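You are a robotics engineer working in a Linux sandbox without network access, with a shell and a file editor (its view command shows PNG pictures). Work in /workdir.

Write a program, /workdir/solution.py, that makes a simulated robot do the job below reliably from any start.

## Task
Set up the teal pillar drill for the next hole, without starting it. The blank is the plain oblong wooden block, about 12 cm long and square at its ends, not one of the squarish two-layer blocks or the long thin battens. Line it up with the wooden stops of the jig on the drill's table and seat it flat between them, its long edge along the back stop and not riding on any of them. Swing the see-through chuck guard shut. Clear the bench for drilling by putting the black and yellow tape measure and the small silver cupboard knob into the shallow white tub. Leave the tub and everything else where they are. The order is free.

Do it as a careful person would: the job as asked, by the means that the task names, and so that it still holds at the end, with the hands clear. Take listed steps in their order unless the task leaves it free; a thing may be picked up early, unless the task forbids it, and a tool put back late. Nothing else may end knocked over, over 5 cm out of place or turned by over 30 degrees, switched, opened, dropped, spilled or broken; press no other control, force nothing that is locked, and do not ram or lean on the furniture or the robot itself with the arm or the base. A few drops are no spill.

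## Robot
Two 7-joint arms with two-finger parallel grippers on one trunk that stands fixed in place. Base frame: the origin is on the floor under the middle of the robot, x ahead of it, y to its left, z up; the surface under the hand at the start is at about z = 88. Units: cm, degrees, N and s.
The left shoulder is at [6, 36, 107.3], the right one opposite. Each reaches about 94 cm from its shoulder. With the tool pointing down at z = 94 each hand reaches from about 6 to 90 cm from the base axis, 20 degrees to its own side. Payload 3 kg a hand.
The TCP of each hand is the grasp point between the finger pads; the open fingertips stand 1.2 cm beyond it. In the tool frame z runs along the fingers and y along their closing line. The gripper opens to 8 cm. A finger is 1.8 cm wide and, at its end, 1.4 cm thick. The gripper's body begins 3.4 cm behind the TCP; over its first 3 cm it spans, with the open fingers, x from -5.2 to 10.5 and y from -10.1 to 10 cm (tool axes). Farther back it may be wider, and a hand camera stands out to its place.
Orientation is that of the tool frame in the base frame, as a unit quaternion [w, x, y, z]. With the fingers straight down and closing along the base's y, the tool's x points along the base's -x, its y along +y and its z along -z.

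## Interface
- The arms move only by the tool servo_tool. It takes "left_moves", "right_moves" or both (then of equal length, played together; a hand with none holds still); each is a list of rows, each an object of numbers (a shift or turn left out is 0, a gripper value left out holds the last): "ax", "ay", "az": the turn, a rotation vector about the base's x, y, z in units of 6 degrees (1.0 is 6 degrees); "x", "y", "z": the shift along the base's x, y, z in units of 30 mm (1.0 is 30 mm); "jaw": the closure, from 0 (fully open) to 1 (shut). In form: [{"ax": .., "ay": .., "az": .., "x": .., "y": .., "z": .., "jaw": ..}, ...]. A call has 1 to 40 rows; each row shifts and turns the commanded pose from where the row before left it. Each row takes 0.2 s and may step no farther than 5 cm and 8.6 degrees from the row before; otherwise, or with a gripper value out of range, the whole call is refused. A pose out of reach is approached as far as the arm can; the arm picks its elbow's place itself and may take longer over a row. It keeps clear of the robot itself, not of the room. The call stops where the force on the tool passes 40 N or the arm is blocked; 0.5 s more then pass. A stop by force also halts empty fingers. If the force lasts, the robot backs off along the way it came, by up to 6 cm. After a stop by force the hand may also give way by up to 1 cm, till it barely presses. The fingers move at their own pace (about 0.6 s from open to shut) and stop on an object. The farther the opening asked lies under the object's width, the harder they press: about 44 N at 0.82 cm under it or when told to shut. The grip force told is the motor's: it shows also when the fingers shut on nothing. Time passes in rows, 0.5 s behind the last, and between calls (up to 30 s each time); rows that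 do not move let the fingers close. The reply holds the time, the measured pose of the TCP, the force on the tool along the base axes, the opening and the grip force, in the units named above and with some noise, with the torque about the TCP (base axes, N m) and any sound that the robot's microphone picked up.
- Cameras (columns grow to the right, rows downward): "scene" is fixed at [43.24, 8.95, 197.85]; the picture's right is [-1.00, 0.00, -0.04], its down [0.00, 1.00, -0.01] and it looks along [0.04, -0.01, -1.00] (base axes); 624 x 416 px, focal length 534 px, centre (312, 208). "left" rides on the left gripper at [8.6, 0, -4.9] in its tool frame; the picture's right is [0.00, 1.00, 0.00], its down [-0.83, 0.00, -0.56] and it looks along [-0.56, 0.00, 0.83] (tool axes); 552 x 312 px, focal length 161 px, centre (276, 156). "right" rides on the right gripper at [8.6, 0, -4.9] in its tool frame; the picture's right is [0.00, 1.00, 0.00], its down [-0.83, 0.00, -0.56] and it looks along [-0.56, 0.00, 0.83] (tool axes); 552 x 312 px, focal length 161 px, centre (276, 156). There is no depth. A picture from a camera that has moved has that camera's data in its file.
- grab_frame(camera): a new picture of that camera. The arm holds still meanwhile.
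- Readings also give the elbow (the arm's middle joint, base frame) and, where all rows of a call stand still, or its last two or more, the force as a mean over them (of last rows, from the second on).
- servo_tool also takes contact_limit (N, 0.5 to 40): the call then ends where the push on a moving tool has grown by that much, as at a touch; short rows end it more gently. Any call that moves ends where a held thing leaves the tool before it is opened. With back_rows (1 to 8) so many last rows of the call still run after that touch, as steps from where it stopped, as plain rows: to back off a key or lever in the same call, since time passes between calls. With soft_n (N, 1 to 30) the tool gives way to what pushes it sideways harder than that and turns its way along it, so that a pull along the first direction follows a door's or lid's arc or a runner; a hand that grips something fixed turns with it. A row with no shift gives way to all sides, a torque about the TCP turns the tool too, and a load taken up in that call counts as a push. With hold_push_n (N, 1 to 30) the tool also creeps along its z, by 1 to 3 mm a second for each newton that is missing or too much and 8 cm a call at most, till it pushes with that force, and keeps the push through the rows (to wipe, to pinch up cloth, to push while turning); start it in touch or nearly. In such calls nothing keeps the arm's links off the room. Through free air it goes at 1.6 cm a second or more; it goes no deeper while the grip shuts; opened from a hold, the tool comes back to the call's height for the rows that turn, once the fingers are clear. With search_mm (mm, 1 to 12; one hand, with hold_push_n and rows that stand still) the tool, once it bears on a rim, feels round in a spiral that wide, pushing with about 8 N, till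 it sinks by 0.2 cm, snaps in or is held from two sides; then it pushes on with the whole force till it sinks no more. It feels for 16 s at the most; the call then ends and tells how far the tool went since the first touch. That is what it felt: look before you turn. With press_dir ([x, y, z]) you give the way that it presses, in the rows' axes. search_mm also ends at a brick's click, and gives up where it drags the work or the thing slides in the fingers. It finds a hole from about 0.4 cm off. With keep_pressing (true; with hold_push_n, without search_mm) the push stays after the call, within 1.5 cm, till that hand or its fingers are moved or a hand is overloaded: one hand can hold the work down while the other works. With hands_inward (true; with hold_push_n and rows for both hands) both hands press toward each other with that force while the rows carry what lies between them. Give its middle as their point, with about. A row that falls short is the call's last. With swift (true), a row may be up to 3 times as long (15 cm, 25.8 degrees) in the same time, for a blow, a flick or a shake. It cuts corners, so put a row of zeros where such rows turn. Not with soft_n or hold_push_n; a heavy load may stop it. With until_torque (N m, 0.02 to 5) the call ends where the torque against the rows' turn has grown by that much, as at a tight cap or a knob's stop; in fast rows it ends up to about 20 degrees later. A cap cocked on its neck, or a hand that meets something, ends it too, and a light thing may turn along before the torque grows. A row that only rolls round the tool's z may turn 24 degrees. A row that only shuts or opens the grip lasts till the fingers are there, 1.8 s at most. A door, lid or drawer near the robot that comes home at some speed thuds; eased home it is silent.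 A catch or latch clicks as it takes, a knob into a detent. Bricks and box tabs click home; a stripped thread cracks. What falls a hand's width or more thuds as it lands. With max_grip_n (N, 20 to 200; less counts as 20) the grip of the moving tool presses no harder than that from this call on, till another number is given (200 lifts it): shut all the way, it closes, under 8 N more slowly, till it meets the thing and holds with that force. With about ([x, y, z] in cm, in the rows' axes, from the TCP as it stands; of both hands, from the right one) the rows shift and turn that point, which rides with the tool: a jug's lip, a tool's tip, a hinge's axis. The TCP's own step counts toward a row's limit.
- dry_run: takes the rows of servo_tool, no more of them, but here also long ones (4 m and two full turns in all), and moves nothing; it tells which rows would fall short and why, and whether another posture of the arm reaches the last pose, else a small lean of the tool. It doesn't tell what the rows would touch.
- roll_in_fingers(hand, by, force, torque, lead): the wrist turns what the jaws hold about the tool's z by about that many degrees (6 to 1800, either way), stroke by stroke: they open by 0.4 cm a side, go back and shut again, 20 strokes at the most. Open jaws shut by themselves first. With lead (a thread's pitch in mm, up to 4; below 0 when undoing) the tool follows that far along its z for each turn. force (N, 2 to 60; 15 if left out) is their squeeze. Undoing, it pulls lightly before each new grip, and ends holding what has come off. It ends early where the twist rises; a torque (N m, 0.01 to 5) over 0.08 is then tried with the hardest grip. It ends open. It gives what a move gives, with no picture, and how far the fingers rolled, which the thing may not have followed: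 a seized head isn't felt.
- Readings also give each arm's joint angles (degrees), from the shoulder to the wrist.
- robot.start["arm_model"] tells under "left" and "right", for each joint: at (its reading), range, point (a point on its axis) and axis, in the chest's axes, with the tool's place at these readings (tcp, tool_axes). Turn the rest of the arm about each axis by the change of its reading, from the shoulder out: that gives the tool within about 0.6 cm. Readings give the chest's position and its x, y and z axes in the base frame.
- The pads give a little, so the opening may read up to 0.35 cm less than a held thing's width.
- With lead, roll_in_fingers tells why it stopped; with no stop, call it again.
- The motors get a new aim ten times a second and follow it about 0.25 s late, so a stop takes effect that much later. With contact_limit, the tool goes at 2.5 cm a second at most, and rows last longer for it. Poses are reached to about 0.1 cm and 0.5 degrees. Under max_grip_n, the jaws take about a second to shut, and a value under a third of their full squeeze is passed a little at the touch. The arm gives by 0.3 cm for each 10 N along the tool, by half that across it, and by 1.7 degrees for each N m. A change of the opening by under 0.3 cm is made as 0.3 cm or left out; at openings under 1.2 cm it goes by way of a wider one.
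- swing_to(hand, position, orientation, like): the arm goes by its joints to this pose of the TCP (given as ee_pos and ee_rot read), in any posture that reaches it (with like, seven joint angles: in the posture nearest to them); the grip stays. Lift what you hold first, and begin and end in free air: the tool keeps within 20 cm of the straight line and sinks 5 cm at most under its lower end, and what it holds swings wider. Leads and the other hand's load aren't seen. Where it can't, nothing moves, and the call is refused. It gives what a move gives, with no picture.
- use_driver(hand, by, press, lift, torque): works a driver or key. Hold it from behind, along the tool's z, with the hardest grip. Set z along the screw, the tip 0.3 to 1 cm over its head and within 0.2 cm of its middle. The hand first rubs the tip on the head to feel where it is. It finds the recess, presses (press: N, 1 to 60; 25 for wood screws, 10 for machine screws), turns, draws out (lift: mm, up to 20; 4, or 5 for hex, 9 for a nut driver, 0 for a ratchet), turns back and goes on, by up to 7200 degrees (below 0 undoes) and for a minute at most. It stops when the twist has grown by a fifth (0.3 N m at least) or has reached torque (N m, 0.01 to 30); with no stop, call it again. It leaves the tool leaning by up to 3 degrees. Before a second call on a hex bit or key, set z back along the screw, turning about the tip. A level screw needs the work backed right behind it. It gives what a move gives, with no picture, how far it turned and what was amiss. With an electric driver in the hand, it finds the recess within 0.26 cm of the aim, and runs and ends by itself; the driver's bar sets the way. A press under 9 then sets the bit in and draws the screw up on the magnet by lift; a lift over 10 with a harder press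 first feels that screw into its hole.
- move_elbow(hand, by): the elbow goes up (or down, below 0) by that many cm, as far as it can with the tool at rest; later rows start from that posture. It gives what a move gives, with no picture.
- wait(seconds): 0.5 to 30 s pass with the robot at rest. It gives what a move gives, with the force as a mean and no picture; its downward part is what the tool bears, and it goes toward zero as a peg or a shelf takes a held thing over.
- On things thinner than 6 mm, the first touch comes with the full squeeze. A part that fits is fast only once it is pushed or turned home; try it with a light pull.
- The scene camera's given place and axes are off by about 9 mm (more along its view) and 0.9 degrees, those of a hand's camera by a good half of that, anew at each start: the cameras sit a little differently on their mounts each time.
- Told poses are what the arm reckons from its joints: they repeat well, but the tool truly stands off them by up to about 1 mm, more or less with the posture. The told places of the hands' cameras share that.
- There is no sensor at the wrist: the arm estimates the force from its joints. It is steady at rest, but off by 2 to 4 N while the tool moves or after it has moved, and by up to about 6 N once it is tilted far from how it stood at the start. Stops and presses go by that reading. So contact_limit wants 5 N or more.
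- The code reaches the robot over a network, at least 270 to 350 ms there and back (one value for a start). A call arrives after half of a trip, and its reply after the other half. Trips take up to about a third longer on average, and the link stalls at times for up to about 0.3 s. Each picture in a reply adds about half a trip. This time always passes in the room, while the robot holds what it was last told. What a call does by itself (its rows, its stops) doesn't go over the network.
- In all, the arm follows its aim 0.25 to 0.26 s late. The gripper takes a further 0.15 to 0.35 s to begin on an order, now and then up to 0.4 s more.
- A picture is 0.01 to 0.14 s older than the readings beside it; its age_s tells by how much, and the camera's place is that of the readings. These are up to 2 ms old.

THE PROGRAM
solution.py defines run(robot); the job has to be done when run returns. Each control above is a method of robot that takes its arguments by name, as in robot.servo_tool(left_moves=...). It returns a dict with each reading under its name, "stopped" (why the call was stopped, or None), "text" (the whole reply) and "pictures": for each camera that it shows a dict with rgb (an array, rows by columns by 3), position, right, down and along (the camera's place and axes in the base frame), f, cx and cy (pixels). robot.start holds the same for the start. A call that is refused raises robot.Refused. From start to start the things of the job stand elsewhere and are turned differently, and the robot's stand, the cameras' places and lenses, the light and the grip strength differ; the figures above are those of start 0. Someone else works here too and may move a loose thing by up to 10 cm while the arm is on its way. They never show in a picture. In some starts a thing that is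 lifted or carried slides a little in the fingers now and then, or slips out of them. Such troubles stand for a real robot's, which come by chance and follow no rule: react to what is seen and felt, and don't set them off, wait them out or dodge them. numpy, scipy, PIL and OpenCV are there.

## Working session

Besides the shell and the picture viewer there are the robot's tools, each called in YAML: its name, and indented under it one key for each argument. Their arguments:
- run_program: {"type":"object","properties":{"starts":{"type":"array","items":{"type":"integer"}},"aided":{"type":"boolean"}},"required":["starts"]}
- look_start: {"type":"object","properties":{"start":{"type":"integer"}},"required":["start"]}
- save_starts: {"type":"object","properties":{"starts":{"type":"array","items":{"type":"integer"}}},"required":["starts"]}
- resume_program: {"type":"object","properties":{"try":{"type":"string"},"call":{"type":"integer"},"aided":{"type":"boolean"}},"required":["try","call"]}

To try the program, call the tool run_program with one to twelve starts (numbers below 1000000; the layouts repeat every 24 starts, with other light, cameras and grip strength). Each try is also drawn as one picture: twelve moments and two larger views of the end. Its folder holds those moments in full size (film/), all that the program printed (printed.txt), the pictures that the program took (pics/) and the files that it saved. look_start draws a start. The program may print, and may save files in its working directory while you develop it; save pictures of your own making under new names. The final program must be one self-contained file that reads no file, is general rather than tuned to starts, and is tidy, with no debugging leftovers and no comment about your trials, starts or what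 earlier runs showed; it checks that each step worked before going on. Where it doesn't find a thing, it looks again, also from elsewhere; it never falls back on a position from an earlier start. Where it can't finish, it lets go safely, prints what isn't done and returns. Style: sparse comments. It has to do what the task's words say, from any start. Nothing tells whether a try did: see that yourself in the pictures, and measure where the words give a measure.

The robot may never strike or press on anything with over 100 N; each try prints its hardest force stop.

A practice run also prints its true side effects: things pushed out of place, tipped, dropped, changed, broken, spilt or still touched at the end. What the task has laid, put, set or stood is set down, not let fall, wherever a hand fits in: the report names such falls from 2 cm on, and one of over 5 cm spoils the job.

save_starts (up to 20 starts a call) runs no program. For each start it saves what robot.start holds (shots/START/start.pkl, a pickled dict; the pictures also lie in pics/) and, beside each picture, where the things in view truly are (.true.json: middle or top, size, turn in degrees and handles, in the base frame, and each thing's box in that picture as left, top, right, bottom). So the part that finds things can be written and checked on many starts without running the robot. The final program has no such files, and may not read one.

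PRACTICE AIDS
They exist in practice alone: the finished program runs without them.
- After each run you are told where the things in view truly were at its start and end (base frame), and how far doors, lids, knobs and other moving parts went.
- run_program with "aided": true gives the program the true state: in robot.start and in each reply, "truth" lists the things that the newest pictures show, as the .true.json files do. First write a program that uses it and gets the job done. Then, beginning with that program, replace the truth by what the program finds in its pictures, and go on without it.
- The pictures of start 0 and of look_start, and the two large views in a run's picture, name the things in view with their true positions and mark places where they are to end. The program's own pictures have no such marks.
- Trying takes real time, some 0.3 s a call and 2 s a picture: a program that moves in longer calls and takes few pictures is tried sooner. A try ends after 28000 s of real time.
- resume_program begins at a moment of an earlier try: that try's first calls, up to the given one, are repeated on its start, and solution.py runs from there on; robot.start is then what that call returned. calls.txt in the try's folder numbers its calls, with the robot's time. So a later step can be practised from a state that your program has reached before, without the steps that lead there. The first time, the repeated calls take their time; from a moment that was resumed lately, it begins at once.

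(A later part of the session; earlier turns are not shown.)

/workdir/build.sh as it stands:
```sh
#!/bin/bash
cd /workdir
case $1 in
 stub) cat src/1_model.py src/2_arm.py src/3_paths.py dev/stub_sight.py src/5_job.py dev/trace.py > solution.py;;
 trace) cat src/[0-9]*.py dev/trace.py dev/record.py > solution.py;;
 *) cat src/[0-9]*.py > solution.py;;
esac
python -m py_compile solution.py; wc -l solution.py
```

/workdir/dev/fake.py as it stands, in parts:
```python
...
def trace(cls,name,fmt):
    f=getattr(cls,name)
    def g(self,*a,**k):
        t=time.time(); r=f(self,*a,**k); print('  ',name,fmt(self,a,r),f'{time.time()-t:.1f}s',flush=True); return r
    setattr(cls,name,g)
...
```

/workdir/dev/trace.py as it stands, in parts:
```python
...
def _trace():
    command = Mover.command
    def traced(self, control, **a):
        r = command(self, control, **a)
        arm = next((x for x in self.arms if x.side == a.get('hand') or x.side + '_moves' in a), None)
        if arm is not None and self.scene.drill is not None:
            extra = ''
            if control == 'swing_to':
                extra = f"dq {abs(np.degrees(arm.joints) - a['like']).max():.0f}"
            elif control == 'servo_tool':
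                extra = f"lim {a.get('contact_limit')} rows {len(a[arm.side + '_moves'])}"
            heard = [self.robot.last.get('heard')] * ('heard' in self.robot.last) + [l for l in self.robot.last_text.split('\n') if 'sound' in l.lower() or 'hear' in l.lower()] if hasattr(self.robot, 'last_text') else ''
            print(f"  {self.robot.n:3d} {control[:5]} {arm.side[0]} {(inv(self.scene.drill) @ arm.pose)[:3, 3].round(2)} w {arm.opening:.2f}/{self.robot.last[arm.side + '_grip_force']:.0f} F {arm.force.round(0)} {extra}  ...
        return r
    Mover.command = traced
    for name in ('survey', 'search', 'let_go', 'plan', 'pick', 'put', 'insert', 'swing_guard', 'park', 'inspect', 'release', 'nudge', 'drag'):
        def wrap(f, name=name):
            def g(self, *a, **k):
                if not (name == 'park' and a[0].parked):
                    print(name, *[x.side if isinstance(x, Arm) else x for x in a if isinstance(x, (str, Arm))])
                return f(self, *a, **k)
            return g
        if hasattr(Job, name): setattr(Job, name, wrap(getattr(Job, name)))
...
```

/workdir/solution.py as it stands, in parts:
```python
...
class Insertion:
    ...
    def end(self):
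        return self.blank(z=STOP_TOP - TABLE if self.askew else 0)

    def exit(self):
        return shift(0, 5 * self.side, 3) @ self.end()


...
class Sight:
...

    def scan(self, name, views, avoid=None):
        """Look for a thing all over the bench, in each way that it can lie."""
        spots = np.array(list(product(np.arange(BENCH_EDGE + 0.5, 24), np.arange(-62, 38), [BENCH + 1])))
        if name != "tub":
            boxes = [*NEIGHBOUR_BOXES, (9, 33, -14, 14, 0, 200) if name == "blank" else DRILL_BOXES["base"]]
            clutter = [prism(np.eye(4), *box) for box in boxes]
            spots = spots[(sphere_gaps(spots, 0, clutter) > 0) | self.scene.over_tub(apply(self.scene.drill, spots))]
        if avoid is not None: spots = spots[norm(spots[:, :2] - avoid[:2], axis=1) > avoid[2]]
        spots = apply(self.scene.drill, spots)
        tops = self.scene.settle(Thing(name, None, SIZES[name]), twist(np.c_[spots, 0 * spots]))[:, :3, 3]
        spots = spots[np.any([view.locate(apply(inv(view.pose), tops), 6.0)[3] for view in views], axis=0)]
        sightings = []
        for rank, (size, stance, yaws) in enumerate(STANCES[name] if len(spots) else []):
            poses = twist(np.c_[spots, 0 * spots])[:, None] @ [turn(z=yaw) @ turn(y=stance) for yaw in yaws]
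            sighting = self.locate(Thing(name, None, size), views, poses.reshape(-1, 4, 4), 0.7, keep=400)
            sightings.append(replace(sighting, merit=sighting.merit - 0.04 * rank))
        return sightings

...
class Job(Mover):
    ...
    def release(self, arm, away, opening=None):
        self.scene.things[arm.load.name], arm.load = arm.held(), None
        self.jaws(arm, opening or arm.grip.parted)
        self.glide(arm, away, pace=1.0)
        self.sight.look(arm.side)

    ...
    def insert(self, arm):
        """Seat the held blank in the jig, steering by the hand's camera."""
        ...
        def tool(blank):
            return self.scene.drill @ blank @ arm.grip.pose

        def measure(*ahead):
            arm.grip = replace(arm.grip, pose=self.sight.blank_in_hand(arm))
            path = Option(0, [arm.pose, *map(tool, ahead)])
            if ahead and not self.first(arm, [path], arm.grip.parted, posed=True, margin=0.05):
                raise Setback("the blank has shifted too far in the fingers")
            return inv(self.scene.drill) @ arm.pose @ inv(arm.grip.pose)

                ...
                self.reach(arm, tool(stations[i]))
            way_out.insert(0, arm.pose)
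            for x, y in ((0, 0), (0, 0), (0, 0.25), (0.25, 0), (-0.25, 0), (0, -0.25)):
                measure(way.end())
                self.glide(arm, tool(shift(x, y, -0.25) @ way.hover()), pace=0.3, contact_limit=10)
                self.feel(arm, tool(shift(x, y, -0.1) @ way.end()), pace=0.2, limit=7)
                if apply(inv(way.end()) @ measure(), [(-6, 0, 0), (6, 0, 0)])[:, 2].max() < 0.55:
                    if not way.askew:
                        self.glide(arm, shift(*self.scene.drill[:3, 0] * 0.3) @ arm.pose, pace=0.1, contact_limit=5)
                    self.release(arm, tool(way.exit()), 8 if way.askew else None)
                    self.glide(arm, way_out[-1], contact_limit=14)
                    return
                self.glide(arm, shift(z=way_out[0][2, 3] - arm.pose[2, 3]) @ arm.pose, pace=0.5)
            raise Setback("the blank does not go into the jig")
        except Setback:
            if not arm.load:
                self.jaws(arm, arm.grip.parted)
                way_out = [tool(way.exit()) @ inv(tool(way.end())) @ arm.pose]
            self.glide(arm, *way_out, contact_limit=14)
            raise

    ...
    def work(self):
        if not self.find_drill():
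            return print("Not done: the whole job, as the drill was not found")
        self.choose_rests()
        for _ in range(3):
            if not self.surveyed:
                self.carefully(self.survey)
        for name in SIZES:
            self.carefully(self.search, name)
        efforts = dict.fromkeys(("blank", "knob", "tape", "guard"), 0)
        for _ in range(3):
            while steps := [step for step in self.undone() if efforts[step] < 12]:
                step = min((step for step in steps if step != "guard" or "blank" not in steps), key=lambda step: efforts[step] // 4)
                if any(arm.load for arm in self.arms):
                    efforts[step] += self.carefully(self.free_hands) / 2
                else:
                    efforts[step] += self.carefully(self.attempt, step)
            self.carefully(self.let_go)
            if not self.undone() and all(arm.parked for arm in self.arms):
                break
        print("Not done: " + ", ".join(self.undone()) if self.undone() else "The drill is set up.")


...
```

run_program:
  starts: [20,22,23,18]
  aided: true

```text
start 20: the program ran to its end; ended at 342 s after 145 calls; force stops 0; side effects: none; picture: runs/019_start20/film.png
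truly, at the start (base frame, cm): fixing block middle [51.2, -20.2, 90.2], turned 21.0 degrees; drill jig top [76.0, 5.0, 102.0], turned -90.0 degrees; chuck guard middle [60.0, 11.7, 120.4], turned to 90.0 degrees (shut 0.0, open 100.0); tape measure middle [51.1, -4.7, 91.3], turned -95.0 degrees; shallow white tub middle [70.5, -30.5, 90.8], turned 136.0 degrees; cupboard knob middle [47.0, 7.2, 89.3], turned -24.0 degrees; drill start button middle [66.9, 7.2, 133.2], slid to -0.0 (shut 0.0, open 0.4); drill stop button middle [66.9, 2.8, 133.2], slid to -0.0 (shut 0.0, open 0.4); drill feed lever middle [76.2, -5.2, 138.2], turned to -0.0 degrees (shut 0.0, open 95.0); drill quill middle [76.0, 5.0, 128.3], slid to -0.0 (shut 0.0, open 6.5); drill chuck middle [76.0, 5.0, 120.4], turned to 0.0 degrees (shut 0.0, open 360.0)
truly, at the end (base frame, cm): fixing block middle [76.2, 4.9, 104.2], turned 90.0 degrees; drill jig top [76.0, 5.0, 102.0], turned -90.0 degrees; chuck guard middle [69.5, 3.8, 120.4], turned to 0.0 degrees (shut 0.0, open 100.0); tape measure middle [72.1, -30.6, 91.7], turned -99.0 degrees; shallow white tub middle [70.5, -30.5, 90.8], turned 137.0 degrees; cupboard knob middle [67.4, -29.6, 89.7], turned -25.0 degrees
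truly, parts that move: chuck guard turns from 0 (shut) to 100 (open) degrees: 90 at the start, 0 to 90 on the way, 0 at the end; drill start button slides from 0 (shut) to 4 (open) mm: -0 at the start, -0 to -0 on the way, -0 at the end; drill stop button slides from 0 (shut) to 4 (open) mm: -0 at the start, -0 to -0 on the way, -0 at the end; drill feed lever turns from 0 (shut) to 95 (open) degrees: -0 at the start, -0 to -0 on the way, -0 at the end; drill quill slides from 0 (shut) to 65 (open) mm: -0 at the start, -0 to -0 on the way, -0 at the end; drill chuck turns from 0 (shut) to 360 (open) degrees: 0 at the start, 0 to 0 on the way, 0 at the end; clamp ram slides from 0 (shut) to 70 (open) mm: -0 at the start, -0 to -0 on the way, -0 at the end; sanding disc turns from 0 (shut) to 360 (open) degrees: -0 at the start, -0 to -0 on the way, -0 at the end
The drill is set up.

start 22: the program ran to its end; ended at 366 s after 160 calls; force stops 0; side effects: none; picture: runs/019_start22/film.png
truly, at the start (base frame, cm): fixing block middle [76.8, -35.2, 90.2], turned 164.0 degrees; drill jig top [92.6, -21.9, 102.0], turned -135.0 degrees; chuck guard middle [86.0, -5.9, 120.4], turned to 90.0 degrees (shut 0.0, open 100.0); tape measure middle [75.3, -6.1, 91.3], turned -113.0 degrees; shallow white tub middle [54.9, -39.1, 90.8], turned 136.0 degrees; cupboard knob middle [75.2, 3.9, 89.3], turned 53.0 degrees; drill feed lever middle [85.5, -29.3, 138.2], turned to -0.0 degrees (shut 0.0, open 95.0)
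truly, at the end (base frame, cm): fixing block middle [92.7, -22.1, 104.2], turned -135.0 degrees; drill jig top [92.6, -21.9, 102.0], turned -135.0 degrees; chuck guard middle [87.2, -18.2, 120.4], turned to 0.0 degrees (shut 0.0, open 100.0); tape measure middle [55.5, -37.1, 91.7], turned 161.0 degrees; shallow white tub middle [54.9, -39.1, 90.8], turned 136.0 degrees; cupboard knob middle [53.4, -41.2, 89.7], turned 53.0 degrees; sanding disc middle [32.1, -81.6, 108.0], turned to -0.0 degrees (shut 0.0, open 360.0)
truly, parts that move: chuck guard turns from 0 (shut) to 100 (open) degrees: 90 at the start, 0 to 90 on the way, 0 at the end; drill feed lever turns from 0 (shut) to 95 (open) degrees: -0 at the start, -0 to -0 on the way, -0 at the end; sanding disc turns from 0 (shut) to 360 (open) degrees: -0 at the start, -0 to -0 on the way, -0 at the end; drill chuck turns from 0 (shut) to 360 (open) degrees: 0 at the start, 0 to 0 on the way, 0 at the end; drill quill slides from 0 (shut) to 65 (open) mm: -0 at the start, -0 to -0 on the way, -0 at the end; drill stop button slides from 0 (shut) to 4 (open) mm: -0 at the start, -0 to -0 on the way, -0 at the end; drill start button slides from 0 (shut) to 4 (open) mm: -0 at the start, -0 to -0 on the way, -0 at the end; first block hole bottom slides from 0 (shut) to 24 (open) mm: 0 at the start, 0 to 0 on the way, 0 at the end
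The drill is set up.

start 23: the program ran to its end; ended at 371 s after 161 calls; force stops 0; side effects: none; picture: runs/019_start23/film.png
truly, at the start (base frame, cm): fixing block middle [56.7, -14.3, 90.2], turned -113.0 degrees; drill jig top [86.0, 15.0, 102.0], turned -90.0 degrees; chuck guard middle [70.0, 21.7, 120.4], turned to 90.0 degrees (shut 0.0, open 100.0); tape measure middle [69.1, -1.2, 91.3], turned -29.0 degrees; shallow white tub middle [87.1, -20.1, 90.8], turned -150.0 degrees; cupboard knob middle [63.3, 12.7, 89.3], turned -164.0 degrees; drill start button middle [76.9, 17.2, 133.2], slid to -0.0 (shut 0.0, open 0.4); drill stop button middle [76.9, 12.8, 133.2], slid to -0.0 (shut 0.0, open 0.4); drill quill middle [86.0, 15.0, 128.3], slid to -0.0 (shut 0.0, open 6.5); drill feed lever middle [86.2, 4.8, 138.2], turned to -0.0 degrees (shut 0.0, open 95.0); drill chuck middle [86.0, 15.0, 120.4], turned to 0.0 degrees (shut 0.0, open 360.0)
truly, at the end (base frame, cm): fixing block middle [86.0, 15.1, 104.2], turned -90.0 degrees; drill jig top [86.0, 15.0, 102.0], turned -90.0 degrees; chuck guard middle [79.5, 13.8, 120.4], turned to 0.0 degrees (shut 0.0, open 100.0); tape measure middle [88.5, -21.8, 91.7], turned 39.0 degrees; shallow white tub middle [87.1, -20.1, 90.8], turned -150.0 degrees; cupboard knob middle [84.9, -19.8, 89.7], turned -164.0 degrees
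truly, parts that move: chuck guard turns from 0 (shut) to 100 (open) degrees: 90 at the start, 0 to 90 on the way, 0 at the end; drill start button slides from 0 (shut) to 4 (open) mm: -0 at the start, -0 to -0 on the way, -0 at the end; drill stop button slides from 0 (shut) to 4 (open) mm: -0 at the start, -0 to -0 on the way, -0 at the end; drill quill slides from 0 (shut) to 65 (open) mm: -0 at the start, -0 to -0 on the way, -0 at the end; drill feed lever turns from 0 (shut) to 95 (open) degrees: -0 at the start, -0 to -0 on the way, -0 at the end; drill chuck turns from 0 (shut) to 360 (open) degrees: 0 at the start, 0 to 0 on the way, 0 at the end; air clamp valve turns from 0 (shut) to 90 (open) degrees: -0 at the start, -0 to -0 on the way, -0 at the end; clamp ram slides from 0 (shut) to 70 (open) mm: -0 at the start, -0 to -0 on the way, -0 at the end
The drill is set up.

start 18: the program ran to its end; ended at 490 s after 216 calls; force stops 0; side effects: none; picture: runs/019_start18/film.png
truly, at the start (base frame, cm): fixing block middle [90.9, -0.1, 90.2], turned 171.0 degrees; drill jig top [91.0, 20.0, 102.0], turned -90.0 degrees; chuck guard middle [75.0, 26.6, 120.4], turned to 90.0 degrees (shut 0.0, open 100.0); tape measure middle [69.2, 13.1, 91.3], turned -74.0 degrees; shallow white tub middle [75.1, -25.9, 90.8], turned 114.0 degrees; cupboard knob middle [67.3, 22.7, 89.3], turned -53.0 degrees; drill start button middle [81.9, 22.2, 133.2], slid to -0.0 (shut 0.0, open 0.4); drill stop button middle [81.9, 17.8, 133.2], slid to -0.0 (shut 0.0, open 0.4)
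truly, at the end (base frame, cm): fixing block middle [91.1, 20.1, 104.2], turned 89.0 degrees; drill jig top [91.0, 20.0, 102.0], turned -90.0 degrees; chuck guard middle [84.5, 18.7, 120.4], turned to 0.0 degrees (shut 0.0, open 100.0); tape measure middle [76.3, -28.0, 91.7], turned -100.0 degrees; shallow white tub middle [75.1, -25.9, 90.8], turned 114.0 degrees; cupboard knob middle [73.0, -23.9, 89.7], turned -93.0 degrees
truly, parts that move: chuck guard turns from 0 (shut) to 100 (open) degrees: 90 at the start, 0 to 90 on the way, 0 at the end; drill start button slides from 0 (shut) to 4 (open) mm: -0 at the start, -0 to -0 on the way, -0 at the end; drill stop button slides from 0 (shut) to 4 (open) mm: -0 at the start, -0 to -0 on the way, -0 at the end; sanding disc turns from 0 (shut) to 360 (open) degrees: -0 at the start, -0 to -0 on the way, -0 at the end; drill chuck turns from 0 (shut) to 360 (open) degrees: 0 at the start, 0 to 0 on the way, 0 at the end; drill quill slides from 0 (shut) to 65 (open) mm: -0 at the start, -0 to -0 on the way, -0 at the end; drill feed lever turns from 0 (shut) to 95 (open) degrees: -0 at the start, -0 to -0 on the way, -0 at the end; air clamp valve turns from 0 (shut) to 90 (open) degrees: -0 at the start, -0 to -0 on the way, -0 at the end
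Setback: the blank is not where it was
The drill is set up.
```

```bash
cd /workdir; for r in 018_start12 018_start17 019_start23; do echo == $r; grep -v "swing \|^search\|^park" runs/$r/trace.txt | cut -c1-190 | grep -A17 "^insert"; done; grep -c "heard: click" runs/01[789]*/trace.txt
```

```text
== 018_start12
insert left
  [6] hand l D[-0.02 -0.11 -0.  ] share 0.98 step [ 0.03  0.04 -0.1   0.05 -0.04  0.83] at [ -9.12  12.79 107.59] up [0.004 0.137] true [ -9.1  12.8 107.6] tilt 8 0.5s
   50 servo l [ -6.45  13.37 107.95] w 4.42/40 F [-0.  0.  1.] lim 14 rows 4  
  [7] hand l D[-0.02 -0.08  0.03] share 0.95 step [ 0.08 -0.01 -0.04  0.   -0.02  0.02] at [ -6.33   8.94 106.8 ] up [-0.002  0.144] true [ -6.3   9.  106.9] tilt 8 0.5s
   52 servo l [ -0.32   4.42 107.38] w 4.39/40 F [-0.  0.  1.] lim 14 rows 8  
  [8] hand l D[-0.02 -0.08  0.03] share 0.98 step [ 0.04 -0.07 -0.04 -0.    0.04 -0.08] at [ -0.24  -0.02 106.18] up [-0.003  0.136] true [ -0.2   0.  106.3] tilt 8 0.5s
   54 servo l [ -0.37   4.5  107.07] w 4.39/40 F [-0. -0.  2.] lim 10 rows 1  
   55 servo l [ -0.19   4.36 105.59] w 4.39/40 F [-0.  0.  2.] lim 7 rows 8  
  [9] hand l D[-0.02 -0.08  0.03] share 0.98 step [-0.04  0.09  0.02 -0.02  0.03  0.05] at [ -0.02  -0.05 104.44] up [0.    0.146] true [ -0.1   0.  104.5] tilt 8 0.5s
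   57 servo l [ -0.16   4.39 105.59] w 4.39/40 F [ 0. -1.  2.] lim 5 rows 3 stopped in row 3 (left hand): the force on the tool changed by as much as was asked; the commanded pose now lies o
release left
   58 servo l [ -0.16   4.38 105.59] w 5.71/0 F [ 0. -1.  3.] lim None rows 3  
   59 servo l [ -0.41   9.47 108.69] w 5.71/0 F [ 1. -1.  3.] lim None rows 6  
  [10] look l fit 0.90 D[-0.03 -0.07  0.04] |blank a0.88 w0.9*[ -0.1  -0.  104.2] e0.1 |tape a0.62 w0.7 e0.3 |knob a0.65 w0.8 e0.1 |tub a0.75 w0.9 e0.2 g90 0.4s
   61 servo l [ -9.31  17.06 108.62] w 5.71/0 F [-0. -0.  3.] lim 14 rows 8  
swing_guard
   62 servo l [ -9.3   17.04 108.6 ] w 0.00/30 F [-0. -0.  3.] lim None rows 3  
   65 servo l [ -9.78  -1.02 119.49] w 0.00/30 F [-0.  1.  0.] lim 12 rows 33  ['click', 'heard: click']
== 018_start17
insert left
  [10] hand l D[-0.07  0.06  0.12] share 1.00 step [-0.13 -0.04 -0.13 -0.   -0.05  0.51] at [ -9.18  13.09 107.42] up [0.007 0.071] true [ -9.2  13.2 107.5] tilt 4 0.5s
   87 servo l [ -6.05  13.27 107.85] w 4.40/28 F [-0. -2. -2.] lim 14 rows 4  
  [11] hand l D[-0.06  0.06  0.12] share 0.98 step [ 0.06 -0.02  0.02 -0.04 -0.13 -0.01] at [ -6.08   9.05 106.72] up [-0.001  0.069] true [ -6.1   9.1 106.8] tilt 4 0.5s
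   89 servo l [ -0.16   4.2  107.27] w 4.40/28 F [-0. -1. -1.] lim 14 rows 8  
  [12] hand l D[-0.06  0.05  0.11] share 1.00 step [-0.02  0.01 -0.04 -0.02  0.05 -0.05] at [ -0.17  -0.   106.1 ] up [-0.002  0.069] true [ -0.2   0.1 106.2] tilt 4 0.4s
   91 servo l [ -0.07   4.13 106.95] w 4.40/28 F [-0. -2. -1.] lim 10 rows 2  
   92 servo l [ -0.13   4.24 105.43] w 4.40/28 F [-0. -1.  1.] lim 7 rows 8  
  [13] hand l D[-0.06  0.05  0.1 ] share 1.00 step [-0.04  0.04  0.02 -0.01  0.02 -0.  ] at [ -0.09   0.07 104.28] up [-0.003  0.069] true [ -0.1   0.1 104.4] tilt 4 0.3s
   94 servo l [  0.11   4.23 105.43] w 4.40/28 F [-1. -3. -1.] lim 5 rows 4  
release left
   95 servo l [  0.11   4.23 105.43] w 5.71/0 F [-1. -3. -1.] lim None rows 3  
   96 servo l [ -0.18   9.22 108.47] w 5.71/0 F [-1. -3. -1.] lim None rows 6  
  [14] look l fit 0.92 D[-0.06  0.05  0.1 ] |blank a0.86 w0.9*[ -0.    0.1 104.2] e0.0 |tape a0.67 w0.4 e0.3 |knob a0.64 w0.8 e0.1 |tub a0.68 w0.6 e0.1 g90 0.4s
   98 servo l [ -9.27  17.19 108.56] w 5.71/0 F [-0. -1.  0.] lim 14 rows 9  
swing_guard
   99 servo l [ -9.27  17.18 108.55] w 0.00/22 F [-0. -1.  0.] lim None rows 3  
  102 servo l [ -9.78  -0.96 119.45] w 0.00/22 F [-0.  0. -1.] lim 12 rows 33  ['click', 'heard: click']
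== 019_start23
insert left
  [10] hand l D[-0.07  0.03  0.22] share 0.98 step [-0.06 -0.02 -0.17 -0.03 -0.11  0.38] at [ -9.16  12.96 107.4 ] up [0.003 0.069] true [ -9.2  13.  107.5] tilt 4 0.4s
   82 servo l [ -6.09  13.35 107.88] w 4.39/32 F [ 1. -1. -2.] lim 14 rows 4  
  [11] hand l D[-0.07  0.04  0.23] share 1.00 step [ 0.18 -0.04 -0.04 -0.02 -0.06  0.12] at [ -6.1    8.92 106.65] up [0.002 0.068] true [ -6.1   9.  106.7] tilt 4 0.4s
   84 servo l [ -0.18   4.37 107.34] w 4.39/32 F [-1. -2. -0.] lim 14 rows 8  
  [12] hand l D[-0.07  0.04  0.23] share 0.98 step [-0.07  0.02 -0.02  0.    0.01 -0.1 ] at [ -0.16   0.02 106.1 ] up [0.002 0.07 ] true [ -0.2   0.1 106.2] tilt 4 0.4s
   86 servo l [ -0.14   4.39 107.01] w 4.39/32 F [-0. -2.  1.] lim 10 rows 1  
   87 servo l [ -0.15   4.29 105.55] w 4.39/32 F [ 2. -3.  0.] lim 7 rows 8  
  [13] hand l D[-0.07  0.04  0.22] share 0.98 step [-0.03  0.02  0.04 -0.01 -0.05  0.03] at [ -0.1   -0.02 104.32] up [-0.003  0.074] true [ -0.1   0.  104.4] tilt 4 0.4s
   89 servo l [  0.08   4.24 105.53] w 4.39/32 F [-1. -1. -0.] lim 5 rows 3  
release left
   90 servo l [  0.2    4.24 105.53] w 5.71/0 F [ 3. -1. -1.] lim None rows 3  
   91 servo l [ -0.16   9.38 108.59] w 5.71/0 F [ 2. -2.  0.] lim None rows 6  
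  [14] look l fit 0.93 D[-0.07  0.04  0.23] |blank a0.89 w0.9*[  0.    0.  104.2] e0.1 |knob a0.70 w0.8 e0.1 |tub a0.73 w0.5 e0.2 g90 0.4s
   93 servo l [ -9.27  17.19 108.56] w 5.71/0 F [ 3. -2. -0.] lim 14 rows 8  
swing_guard
   94 servo l [ -9.24  17.19 108.56] w 0.00/25 F [ 2. -2.  0.] lim None rows 3  
   97 servo l [ -9.77  -0.9  119.48] w 0.00/25 F [-2. -1.  1.] lim 12 rows 33  ['click', 'heard: click']
runs/017_start1/trace.txt:1
runs/017_start5/trace.txt:1
runs/017_start7/trace.txt:1
runs/017_start8/trace.txt:1
runs/018_start10/trace.txt:1
runs/018_start12/trace.txt:1
runs/018_start13/trace.txt:1
runs/018_start17/trace.txt:1
runs/019_start18/trace.txt:1
runs/019_start20/trace.txt:1
runs/019_start22/trace.txt:1
runs/019_start23/trace.txt:1
```

```bash
cd /workdir && grep -v "swing \|^search\|^park" runs/019_start18/trace.txt | cut -c1-170 | sed -n 7,100p
```

```text
  [3] look ls fit 0.96,1.00 D[ 0.03 -0.08 -0.08] |blank a0.66 w1.2 e0.1 |tape a0.70 w0.8 e0.1 |knob a0.84 w0.8 e0.1 |tub a0.87 w0.9 e0.2 g90 1.6s
nudge
plan blank
pick right blank
  [4] look rs fit 0.26,1.00 D[ 0.03 -0.1  -0.04] |blank a0.77 w0.9 e0.0 |tape a0.70 w0.8 e0.1 |knob a0.85 w0.8 e0.2 |tub a0.86 w0.4 e0.2 g90 1.5s
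   34 servo r [-11.96 -20.29  96.76] w 8.00/0 F [-0. -1.  0.] lim 14 rows 1  
   35 servo r [ -8.45 -19.73  94.05] w 8.00/0 F [0. 0. 0.] lim 14 rows 4  
  [5] look r fit 0.09 D[ 0.03 -0.1  -0.04] |blank a0.71 w0.9*[  5.6 -27.1  90.2] e0.1 g90 1.0s
   37 servo r [-11.91 -20.67  96.59] w 8.00/0 F [2. 0. 0.] lim 14 rows 3  
Setback: the blank is not where it was
  [6] look rs fit 0.28,1.00 D[ 0.03 -0.1  -0.04] |blank a0.72 w0.9 e0.0 |tape a0.71 w0.8 e0.2 |knob a0.86 w0.8 e0.2 |tub a0.87 w0.4 e0.2 g90 1.5s
nudge
plan blank
pick right blank
  [7] look rs fit 0.11,1.00 D[ 0.03 -0.1  -0.04] |blank a0.62 w0.9 e0.0 |tape a0.75 w0.8 e0.2 |knob a0.86 w0.8 e0.2 |tub a0.84 w0.5 e0.2 g90 1.8s
   44 servo r [ -6.24 -24.78  96.73] w 8.00/0 F [1. 0. 1.] lim 14 rows 1  
   45 servo r [ -2.83 -25.53  93.98] w 8.00/0 F [0. 1. 2.] lim 14 rows 3  
  [8] look r fit 0.32 D[ 0.03 -0.1  -0.04] |blank a0.81 w0.9 e0.1 g90 0.6s
   47 servo r [ -2.95 -25.46  93.96] w 8.00/0 F [ 2. -1.  1.] lim 14 rows 1  
   48 servo r [  0.53 -26.2   91.28] w 8.00/0 F [-0.  1.  0.] lim 14 rows 4  
   49 servo r [  0.55 -26.22  91.26] w 4.39/26 F [2. 1. 1.] lim None rows 3  
   50 servo r [  0.54 -26.21  95.59] w 4.39/26 F [ 0.  1. -0.] lim None rows 5  
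put right
  [9] look rs fit 0.38,0.99 D[ 0.03 -0.1  -0.04] |tape a0.72 w0.8 e0.2 |knob a0.86 w0.8 e0.2 |tub a0.87 w0.6 e0.2 g90 1.2s
   55 servo r [-10.8  -26.83  94.2 ] w 4.39/26 F [ 2.  1. -0.] lim 7 rows 3  
   56 servo r [-10.72 -26.85  91.32] w 4.39/26 F [-0.  2.  2.] lim 6 rows 14 stopped in row 14 (right hand): the force on the tool changed by as much as was asked; the co
release right
   57 servo r [-10.72 -26.86  91.32] w 5.69/0 F [-0.  1.  2.] lim None rows 3  
   58 servo r [-15.05 -23.37  95.62] w 5.69/0 F [ 2.  0. -0.] lim None rows 8  
  [10] look r fit 1.00 D[ 0.06 -0.07 -0.09] |blank a0.73 w0.9 e0.0 |tub a0.84 w0.8 e0.2 g90 0.6s
nudge
plan blank
pick left blank
  [11] look ls fit 0.86,1.00 D[ 0.07 -0.05 -0.03] |blank a0.76 w0.9 e0.1 |knob a0.85 w0.8 e0.1 |tub a0.89 w0.9 e0.1 g90 1.3s
   75 servo l [-16.56 -21.91  95.37] w 8.00/0 F [-1. -0.  3.] lim 14 rows 1  
   76 servo l [-13.56 -24.58  93.32] w 8.00/0 F [-0. -1.  3.] lim 14 rows 4  
  [12] look l fit 1.00 D[ 0.07 -0.05 -0.03] |blank a0.78 w0.9 e0.1 |tub a0.89 w0.8 e0.1 g90 0.5s
   78 servo l [-13.56 -24.6   93.33] w 8.00/0 F [-1. -1.  2.] lim 14 rows 1  
   79 servo l [-10.43 -27.2   91.24] w 8.00/0 F [-1. -0.  2.] lim 14 rows 4  
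   80 servo l [-10.39 -27.11  91.21] w 4.39/26 F [0. 0. 1.] lim None rows 3  
   81 servo l [-10.49 -27.14  95.66] w 4.39/26 F [0. 2. 2.] lim None rows 5  
insert left
  [13] hand l D[ 0.03 -0.03  0.02] share 0.97 step [-0.03  0.03 -0.07  0.01  0.08  0.42] at [ -7.32  11.83 107.32] up [-0.002  0.003] true [ -7.3  11.9 107.4] tilt 1 0.5s
   96 servo l [ -4.65  13.22 107.71] w 4.39/26 F [-0.  0.  1.] lim 14 rows 4  
  [14] hand l D[ 0.02 -0.03  0.02] share 1.00 step [-0.01 -0.04 -0.09 -0.01  0.09  0.08] at [ -3.6    8.57 106.57] up [ 0.    -0.006] true [ -3.6   8.6 106.6] tilt 0 0.4s
   98 servo l [ -2.56   4.43 106.9 ] w 4.39/26 F [-2.  2.  0.] lim 14 rows 7  
  [15] hand l D[ 0.01 -0.03  0.02] share 0.98 step [-0.03 -0.   -0.01 -0.03  0.18 -0.12] at [ -1.52  -0.19 105.76] up [-0.001  0.001] true [ -1.5  -0.1 105.9] tilt 0 0.4s
  100 servo l [ -2.57   4.48 106.89] w 4.39/26 F [-1.  2. -0.] lim 10 rows 1  
  101 servo l [ -2.61   4.37 106.44] w 4.39/26 F [-1.  0.  1.] lim 7 rows 3  
  [16] hand l D[ 0.01 -0.03  0.02] share 0.98 step [-0.01  0.01 -0.01 -0.04  0.12  0.  ] at [ -1.6   -0.25 105.3 ] up [-0.001  0.   ] true [ -1.6  -0.2 105.4] tilt 0 0.2s
release left
  103 servo l [ -2.61   4.37 106.34] w 8.00/0 F [-1.  2.  1.] lim None rows 3  
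  104 servo l [ -2.52   9.46 109.43] w 8.00/0 F [-1.  1.  2.] lim None rows 6  
  [17] look l fit 0.91 D[ 0.01 -0.03  0.02] |blank a0.61 w0.9 e0.4 |tape a0.62 w0.5 e0.2 |knob a0.62 w0.7 e0.1 |tub a0.70 w0.9 e0.1 g90 0.4s
  106 servo l [ -8.35  16.39 108.44] w 8.00/0 F [-2. -0.  2.] lim 14 rows 7  
nudge
  107 servo l [ -8.38  16.44 108.42] w 0.00/18 F [-3.  0.  1.] lim None rows 3  
  111 servo l [ -6.5    4.87 105.31] w 0.00/18 F [-2. -0.  0.] lim 14 rows 6  
  112 servo l [ -3.57   5.25 105.32] w 0.00/18 F [-2.  0.  0.] lim 7 rows 20  
  113 servo l [ -7.19   9.4  107.33] w 0.00/18 F [-0. -1. -0.] lim None rows 6  
inspect
  114 servo l [ -7.19   9.45 107.31] w 8.00/0 F [-1.  0.  0.] lim None rows 3  
  [18] look ls fit 0.87,0.97 D[ 0.01 -0.03  0.01] |blank a0.69 w1.7*[  0.1   0.1 104.2] e0.0 |tape a0.74 w0.8 e0.2 |knob a0.81 w0.9 e0.1 |tub a0.87 w1.2 e0.1 g90 3.2s
swing_guard
  120 servo l [-10.22  17.   124.77] w 0.00/20 F [-2.  0. -0.] lim None rows 3  
  124 servo l [ -9.77  -1.   119.55] w 0.00/21 F [-0. -1.  2.] lim 12 rows 33  ['click', 'heard: click']
  125 servo l [-13.58  -0.98 122.75] w 0.00/21 F [ 0. -0.  1.] lim None rows 4  
  [19] look ls fit 0.99,0.99 D[ 0.03 -0.01 -0.  ] |blank a0.75 w0.9*[  0.    0.1 104.2] e0.0 |tub a0.90 w0.9 e0.1 g0 1.4s
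plan knob
pick left knob
  128 servo l [-13.6   -1.   122.76] w 6.41/0 F [ 1. -0.  1.] lim None rows 3  
  [20] look ls fit 0.88,0.97 D[ 0.03 -0.   -0.03] |tape a0.48 w0.5 e0.1 |knob a0.73 w0.8 e0.2 |tub a0.92 w0.9 e0.1 g0 3.3s
  136 servo l [-24.94   4.52  98.27] w 6.41/0 F [-2.  1.  2.] lim 14 rows 1  
  137 servo l [-24.3    3.54  93.93] w 6.41/0 F [-0.  0.  2.] lim 14 rows 4  
  [21] look l fit 0.92 D[ 0.04 -0.   -0.04] |tape a0.49 w0.4 e0.1 |knob a0.72 w0.8 e0.1 g0 0.8s
  139 servo l [-24.35   3.67  93.9 ] w 6.41/0 F [ 0. -1.  2.] lim 14 rows 1  
  140 servo l [-23.84   2.74  89.5 ] w 6.41/0 F [-1.  0.  2.] lim 14 rows 3  
  141 servo l [-23.86   2.73  89.53] w 3.26/26 F [-2.  0.  2.] lim None rows 3  
  142 servo l [-23.83   2.69  94.12] w 3.26/26 F [-0.  2.  1.] lim None rows 6  
put left
  [22] look ls fit 1.00,0.98 D[ 0.04  0.   -0.02] |tape a0.76 w0.8 e0.2 |tub a0.82 w0.7 e0.1 g0 1.3s
  153 servo l [-24.02 -26.03  92.61] w 3.26/26 F [-1.  1.  1.] lim 7 rows 3  
  154 servo l [-24.05 -26.03  89.57] w 3.26/26 F [-2.  1.  1.] lim 6 rows 14 stopped in row 14 (left hand): the force on the tool changed by as much as was asked; the com
release left
  155 servo l [-24.05 -26.04  89.57] w 4.65/0 F [-2.  1.  1.] lim None rows 3  
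  156 servo l [-23.61 -24.15  96.39] w 4.65/0 F [-0.  1.  0.] lim None rows 8  
  [23] look l fit 0.93 D[ 0.04  0.   -0.02] |knob a0.59 w0.8 e0.1 g0 0.5s
plan knob
pick right knob
  162 servo r [-75.28 -92.47 129.65] w 6.50/0 F [-1.  1.  2.] lim None rows 3  
  [24] look rs fit 0.57,0.98 D[ 0.04  0.   -0.02] |tape a0.68 w0.9 e0.1 |knob a0.64 w0.8 e0.4 |tub a0.77 w0.7 e0.2 g0 1.3s
  169 servo r [-24.47 -26.11  98.47] w 6.50/0 F [-3.  1.  1.] lim 14 rows 1  
  170 servo r [-24.52 -26.12  93.93] w 6.50/0 F [-1. -1.  2.] lim 14 rows 4  
  [25] look r fit 0.91 D[ 0.03  0.01 -0.06] |knob a0.59 w0.8 e0.2 g0 0.5s
```

```bash
cd /workdir && sed -n 232,316p src/4_sight.py; cat dev/replay.py; grep -n "report\|avoid" dev/*.py | cut -c1-80
```

```text
             Part(cuboid(BENCH_EDGE, 30, -60, 40, bench - 4, bench), 0.1, 0, True, lambda u, v, z: z > bench - 1 and u < -30)]
    probes = {"teal": [(-13, v, bench + 3) for v in (-8, -3, 3, 8)] + [(u, v, bench + 2.5) for u in (-9, -2, 5) for v in (-11.8, 11.8)],
              "wood": [(u, v, top) for u in (-3, 3) for v in (-6, -2, 2, 6)] + [(u, v, top) for u in (-1.5, 0, 1.5) for v in (-6.8, 6.8)],
              "grey": [(u, v, 0) for u in (-9, -6, 0, 6) for v in (-9, -3, 3, 9)]}
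    return Shape(parts, probes, 1.0)


STANCES = {"blank": [(SIZES["blank"], 0, range(0, 180, 12)), (SIZES["blank"], 90, range(0, 90, 22))],
           "tape": [(SIZES["tape"], 0, range(0, 360, 20)), ((7.0, 6.7, 3.2), 0, range(0, 360, 30))],
           "knob": [(SIZES["knob"], 0, [0]), ((3.2, 3.4, 3.2), 0, range(0, 360, 30))], "tub": [(SIZES["tub"], 0, [0])]}
DRILL_LANDMARKS = {
    "teal": [(-13, v, 90.5) for v in (-10, -5, 0, 5, 10)] + [(u, v, 90) for u in (-7, 0, 7) for v in (-11.6, 11.6)]
            + [(u, v, 131) for u in (-3, 8) for v in (-6, 6)],
    "yellow": [(-8.5, v, 136.5) for v in (-3.5, 0, 3.5)] + [(u, 7.5, 125) for u in (-10, -13.5, -17, -20.5)],
    "red": [(-4, -13.3, 147), (-5, -14, 146), (-3, -12.5, 148), (-9.3, -2.2, 133.2)],
}


def blank_shape(spacing):
    return Shape([Part(cuboid(-6, 6, -2.2, 2.2, -2.2, 2.2), 0.02, 0, True)], {"wood": cuboid(-4.5, 4.5, -1, 1, -1, 1)}, spacing)


@cache
def thing_shape(name, size):
    if name == "blank":
        return blank_shape(1.3)
    if name == "tape":
        stance = turn(x=90 * (size == SIZES[name]))[:3, :3].T
        body = [point for point in lathe([(3.45, -1.48), (3.45, 1.48)], 14) if point[1] > -0.1] + cuboid(-3.4, 3.4, -3.25, 0, -1.45, 1.45)
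        band = [(3.2 * x, 3.2 * y, 0, x, y, 0) for x, y, _ in lathe([(1, 0)], 16)[:9]]
        discs = [(x, y, 1.5 * side, 0, 0, side) for x in (-2.1, 2.1) for y in (-0.6, 0.9) for side in (-1, 1)]
        button = [(2.1, 2.8, z, 0.5, 0.85, 0) for z in (-0.3, 0.3)]
        both = block_diag(stance, stance)
        return Shape([Part(body @ stance, 0.12, 1)], {"tape": (band + discs) @ both, "yellow": (button + discs) @ both}, 1.6)
    if name == "knob":
        stance = np.eye(4) if size == SIZES[name] else shift(z=-0.25) @ turn(y=112)
        head = lathe([(0.95, -1.35), (1.55, -1.05), (1.72, -0.65), (1.2, -0.1), (0.5, 0.2)], 12)
        head, foot, spots = (apply(stance, points) for points in (head, lathe([(0.9, 1.2), (0.9, 1.35)], 8), lathe([(1.2, -0.6)], 6)))
        return Shape([Part(head, 0.08, 1), Part(foot, 0.08)], {"metal": spots}, 2.0)
    outline = lathe([(6.9, -2.8), (7.72, 2.8)], 24)
    return Shape([Part(outline, 0.1, 0, False, lambda x, y, z: z < 2), Part(outline, 0.1, 0, True, lambda x, y, z: z > 2)],
                 {"white": lathe([(6.0, 2.0), (5.5, -0.5)], 8)}, 3.0)


def guard_shape():
    bar = Part(cuboid(-0.5, 0.4, -14.85, 0.0, 124.1, 126.0), 0.1)
    return Shape([bar], {"yellow": [(0.0, y, 125.0) for y in np.linspace(-14, -2, 9)]}, 1.5)


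# ---------------------------------------------------------------- seeing

@dataclass
class Sighting:
    """A thing's place, how well the pictures agree with it, how much of it they show, and the merit of both."""
    thing: Thing
    agreement: float
    weight: float
    merit: float


def evidence(shape, views, poses, tolerance):
    """Agreement, weight and merit for each pose."""
    support, weight = np.zeros((2, len(poses)))
    for view, i in product(views, range(0, len(poses), 4000)):
        agreement, share = view.match(shape, poses[i:i + 4000], tolerance)
        support[i:i + 4000] += share * agreement
        weight[i:i + 4000] += share
    return support / (weight + 1e-6), weight, support / (weight + 0.35)


def climb(rate, poses, spread, tolerance, random, keep=24, settle=lambda poses: poses):
    """Scatter the best poses ever more narrowly; spread maps unit noise to a twist in their own frame."""
    scale = 1.0
    while True:
        poses = poses[np.argsort(-rate(poses, tolerance * scale))[:keep]]
        if tolerance * scale < 0.06:
            return poses[0]
        scatter = twist(random.normal(size=(len(poses), 14, 6)) @ spread.T * scale * (np.arange(14) > 0)[:, None])
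        poses = settle((poses[:, None] @ scatter).reshape(-1, 4, 4))
        scale, keep = scale * 0.72, max(16, keep // 2)


class Sight:
    """Keeps the scene up to date, and learns from the drill's edges how the cameras really sit."""
    CAMERAS = ("right", "left", "scene")
"""replay logged looks through Sight: python dev/replay.py [-v] run..."""
exec(open('/workdir/dev/vlib.py').read())
verbose='-v' in sys.argv
dump=[int(a[2:]) for a in sys.argv if a.startswith('-d')]; shots=[]
def overlay(S,sc,cams):
    for c in cams:
        v=S.view(c); S.calibrate(v); z=2.4 if c!='scene' else 2.1
        im=draw(v,S.shapes['drill'],sc.drill@shift(z=TABLE),sc=z,col=(0,255,0)); S.shade([v],['guard']); draw(v,S.shapes['guard'],guard_frame(sc.drill,sc.guard),im,z)
        for th in [*sc.things.values(),*[a.held() for a in S.arms if a.load]]: S.shade([v],[th.name]); draw(v,thing_shape(th.name,th.size),th.pose,im,z,col=(255,0,0))
        shots.append(im)
    mont(shots,1 if len(shots)<3 else 2,1 if len(shots)<3 else .75,f'view/{run.split("start")[1]}.png')
class Feed:
    def grab_frame(s,camera): return {'pictures':{camera:load_pic(s.L['files'][camera])}}
for run in [a for a in sys.argv[1:] if a[0]!='-']:
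    i=int(run.split('start')[1]); S,sc,arms=make(start_of(i%24)); S.robot=F=Feed(); looks=load_run(run); D=None; close=[]; nbad=0; he=[]; t0=time.time()
    print('=====',run)
    for k,L in enumerate(looks):
        before={a.side:(a.load,a.grip,a.pose) for a in arms}; set_arms(arms,L); F.L=L; T=L['T']; t=time.time()
        if dump and k>max(dump): break
        if 'drill jig' in T: D=true_drill(T)
        for a in arms:
            load,grip,pose=before[a.side]
            if a.load: sc.things.pop(a.load.name,None)
            elif load and load.name not in [b.load.name for b in arms if b.load]:
                n=[m for m in NAMES if NAMES[m]==load.name][0]; tt=next(K['T'][n] for K in looks[k:] if n in K['T'])
                sc.things[load.name]=Thing(load.name,shift(*(np.array(tt['centre'])+[.2,-.2,0]))@turn(z=tt['yaw']+2),load.size)
        if L['kind']=='begin':
            ok=S.find_drill({c:load_pic(f) for c,f in L['files'].items()}); print('drill',ok,round(S.report),derr(sc,D),[round(float(v.report[0]),2) for v in S.views]); fv=S.views; continue
        if L['kind']=='hand':
            arm=[a for a in arms if a.load][0]; g=S.blank_in_hand(arm); arm.grip.pose=g; k in dump and overlay(S,sc,[arm.side]); P=arm.pose@inv(g); tt=T['fixing block']
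            e=(inv(sc.drill)@P)[:3,3]-(inv(D)@shift(*tt['centre']))[:3,3]
            he.append([*e,(heading(P)-tt['yaw']+90)%180-90,np.degrees(np.arccos(P[2,2]))-tt['tilt'],1-S.reports['hand'][0]])
            if verbose or norm(e)>.25: print(k,'hand share %.2f'%S.reports['hand'][0],'step',S.reports['hand'][1],'err',e,'yaw %.1f'%((heading(P)-tt['yaw']+90)%180-90),'tilt %.1f/%d'%(np.degrees(np.arccos(P[2,2])),tt['tilt']),'drill',derr(sc,D),f'{time.time()-t:.1f}s')
            continue
        cams=list(L['files'])
        if k in (2,3):
            close.append(S.view(cams[0]))
            if k==3: S.recalibrate(close+[S.view('scene')]+fv); print('recal',derr(sc,D),[(round(float(v.report[0]),2),round(v.report[1])) for v in S.views]); s3=S.state.copy()
        S.look(*cams); seen=[m for m in S.reports if S.reports[m][1]]; k in dump and overlay(S,sc,cams); line=''; bad=False
        for n,m in NAMES.items():
            if m in [a.load.name for a in arms if a.load]: continue
            if m not in sc.things or m in sc.lost: line+=f' | {m} LOST'; bad=True; continue
            if n not in T or m not in seen: continue
            P=sc.things[m].pose; e=norm(P[:3,3]-T[n]['centre']); dy=(heading(P)-T[n]['yaw']+90)%180-90 if m in('blank','tape') else 0
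            near,best=S.reports[m]; line+=f" | {m} a{best.agreement:.2f} w{best.weight:.1f} e{e:.1f}"+(f" y{dy:.0f}" if dy else '')+('*' if best is not near else '')
            if (e>.7 and k>2) or e>2 or abs(dy)>7 or abs(P[2,2])<.995: bad=True; line+=f' BAD {sc.things[m].size} {(inv(sc.drill)@P)[:3,3]} {P[2,2]:.3f}'
            if m=='blank' and sc.seated()!=(abs(T[n]['centre'][2]-104.2)<.15): bad=True; line+=' SEAT?'
        if 'chuck guard' in T and abs(T['chuck guard']['now']-sc.guard)>6: bad=True; line+=f" GUARD {sc.guard} true {T['chuck guard']['now']} {np.round(S.reports['guard'],2)}"
        nbad+=bad
        if bad and nbad<7 or verbose: print(k,''.join(c[0] for c in cams),line,f'{time.time()-t:.1f}s')
    if dump: print(S.state)
    print('bad',nbad,'hand max err',np.max(np.abs(he),0) if he else 0,'state change',(S.state-s3)[:12],'drill',derr(sc,D),f'{time.time()-t0:.0f}s')
dev/exp_grip.py:8:    def report(arm):
dev/exp_grip.py:19:        j.begin(arm,o,7.4); j.glide(arm,o.keys[1]); j.jaws(ar
dev/exp_grip.py:20:        j.glide(arm,shift(z=2)@o.keys[1],pace=.5); report(arm
dev/exp_grip.py:22:            robot.wait(seconds=5); report(arm)
dev/exp_grip.py:23:            j.glide(arm,shift(z=4)@o.keys[1],shift(z=2)@o.key
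dev/record.py:22:            if kind != 'hand': line += ' fit ' + ','.join(f'{v.
dev/record.py:27:                line += f" share {self.reports['hand'][0]:.2f} 
dev/record.py:34:                    if m not in self.reports or not self.report
dev/record.py:35:                    near, best = self.reports[m]; P = sc.things
dev/replay.py:28:            ok=S.find_drill({c:load_pic(f) for c,f in L['files'
dev/replay.py:32:            he.append([*e,(heading(P)-tt['yaw']+90)%180-90,np.d
dev/replay.py:33:            if verbose or norm(e)>.25: print(k,'hand share %.2f
dev/replay.py:38:            if k==3: S.recalibrate(close+[S.view('scene')]+fv);
dev/replay.py:39:        S.look(*cams); seen=[m for m in S.reports if S.reports[
dev/replay.py:45:            near,best=S.reports[m]; line+=f" | {m} a{best.agree
dev/replay.py:48:        if 'chuck guard' in T and abs(T['chuck guard']['now']-s
dev/t2.py:21:    for v in V: print(v.camera,*[np.round(x,2) for x in v.report[:3
dev/t3.py:6:        if v.report[0]<.55: continue
```

```bash
cd /workdir && python - <<'E'
import sys
sys.path.insert(0,'dev'); from ed import sub
sub('S',"def scan(self, name, views, avoid=None):","def scan(self, name, views):")
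sub('S',"        if avoid is not None: spots = spots[norm(spots[:, :2] - avoid[:2], axis=1) > avoid[2]]\n","")
sub('J','''        def measure(*ahead):
''','''        def beside():
            return tool(way.exit()) @ inv(tool(way.end())) @ arm.pose

        def measure(*ahead):
''')
sub('J','''pace=0.1, contact_limit=5)
                    self.release(arm, tool(way.exit()), 8 if way.askew else None)
''','''pace=0.1, contact_limit=6)
                    self.release(arm, beside(), 8 if way.askew else None)
''')
sub('J',"way_out = [tool(way.exit()) @ inv(tool(way.end())) @ arm.pose]","way_out = [beside()]")
sub('J','efforts = dict.fromkeys(("blank", "knob", "tape", "guard"), 0)','efforts = dict.fromkeys(("blank", "guard", "knob", "tape"), 0)')
sub('dev/trace.py',", 'drag')",")")
sub('build.sh',"*) cat src/[0-9]*.py > solution.py;;","*) cat src/[0-9]*.py | grep -v '\\.reports\\?\\b' | sed -e :a -e '/^\\n*$/{$d;N;ba' -e '}' > solution.py;;")
E
./build.sh; grep -n "report\|avoid" solution.py; tail -3 solution.py; awk 'length>140' solution.py | wc -l; awk 'length>120' solution.py | wc -l; ./build.sh trace
```

```text
1780 solution.py

def run(robot):
    Job(robot).work()
11
82
1883 solution.py
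```

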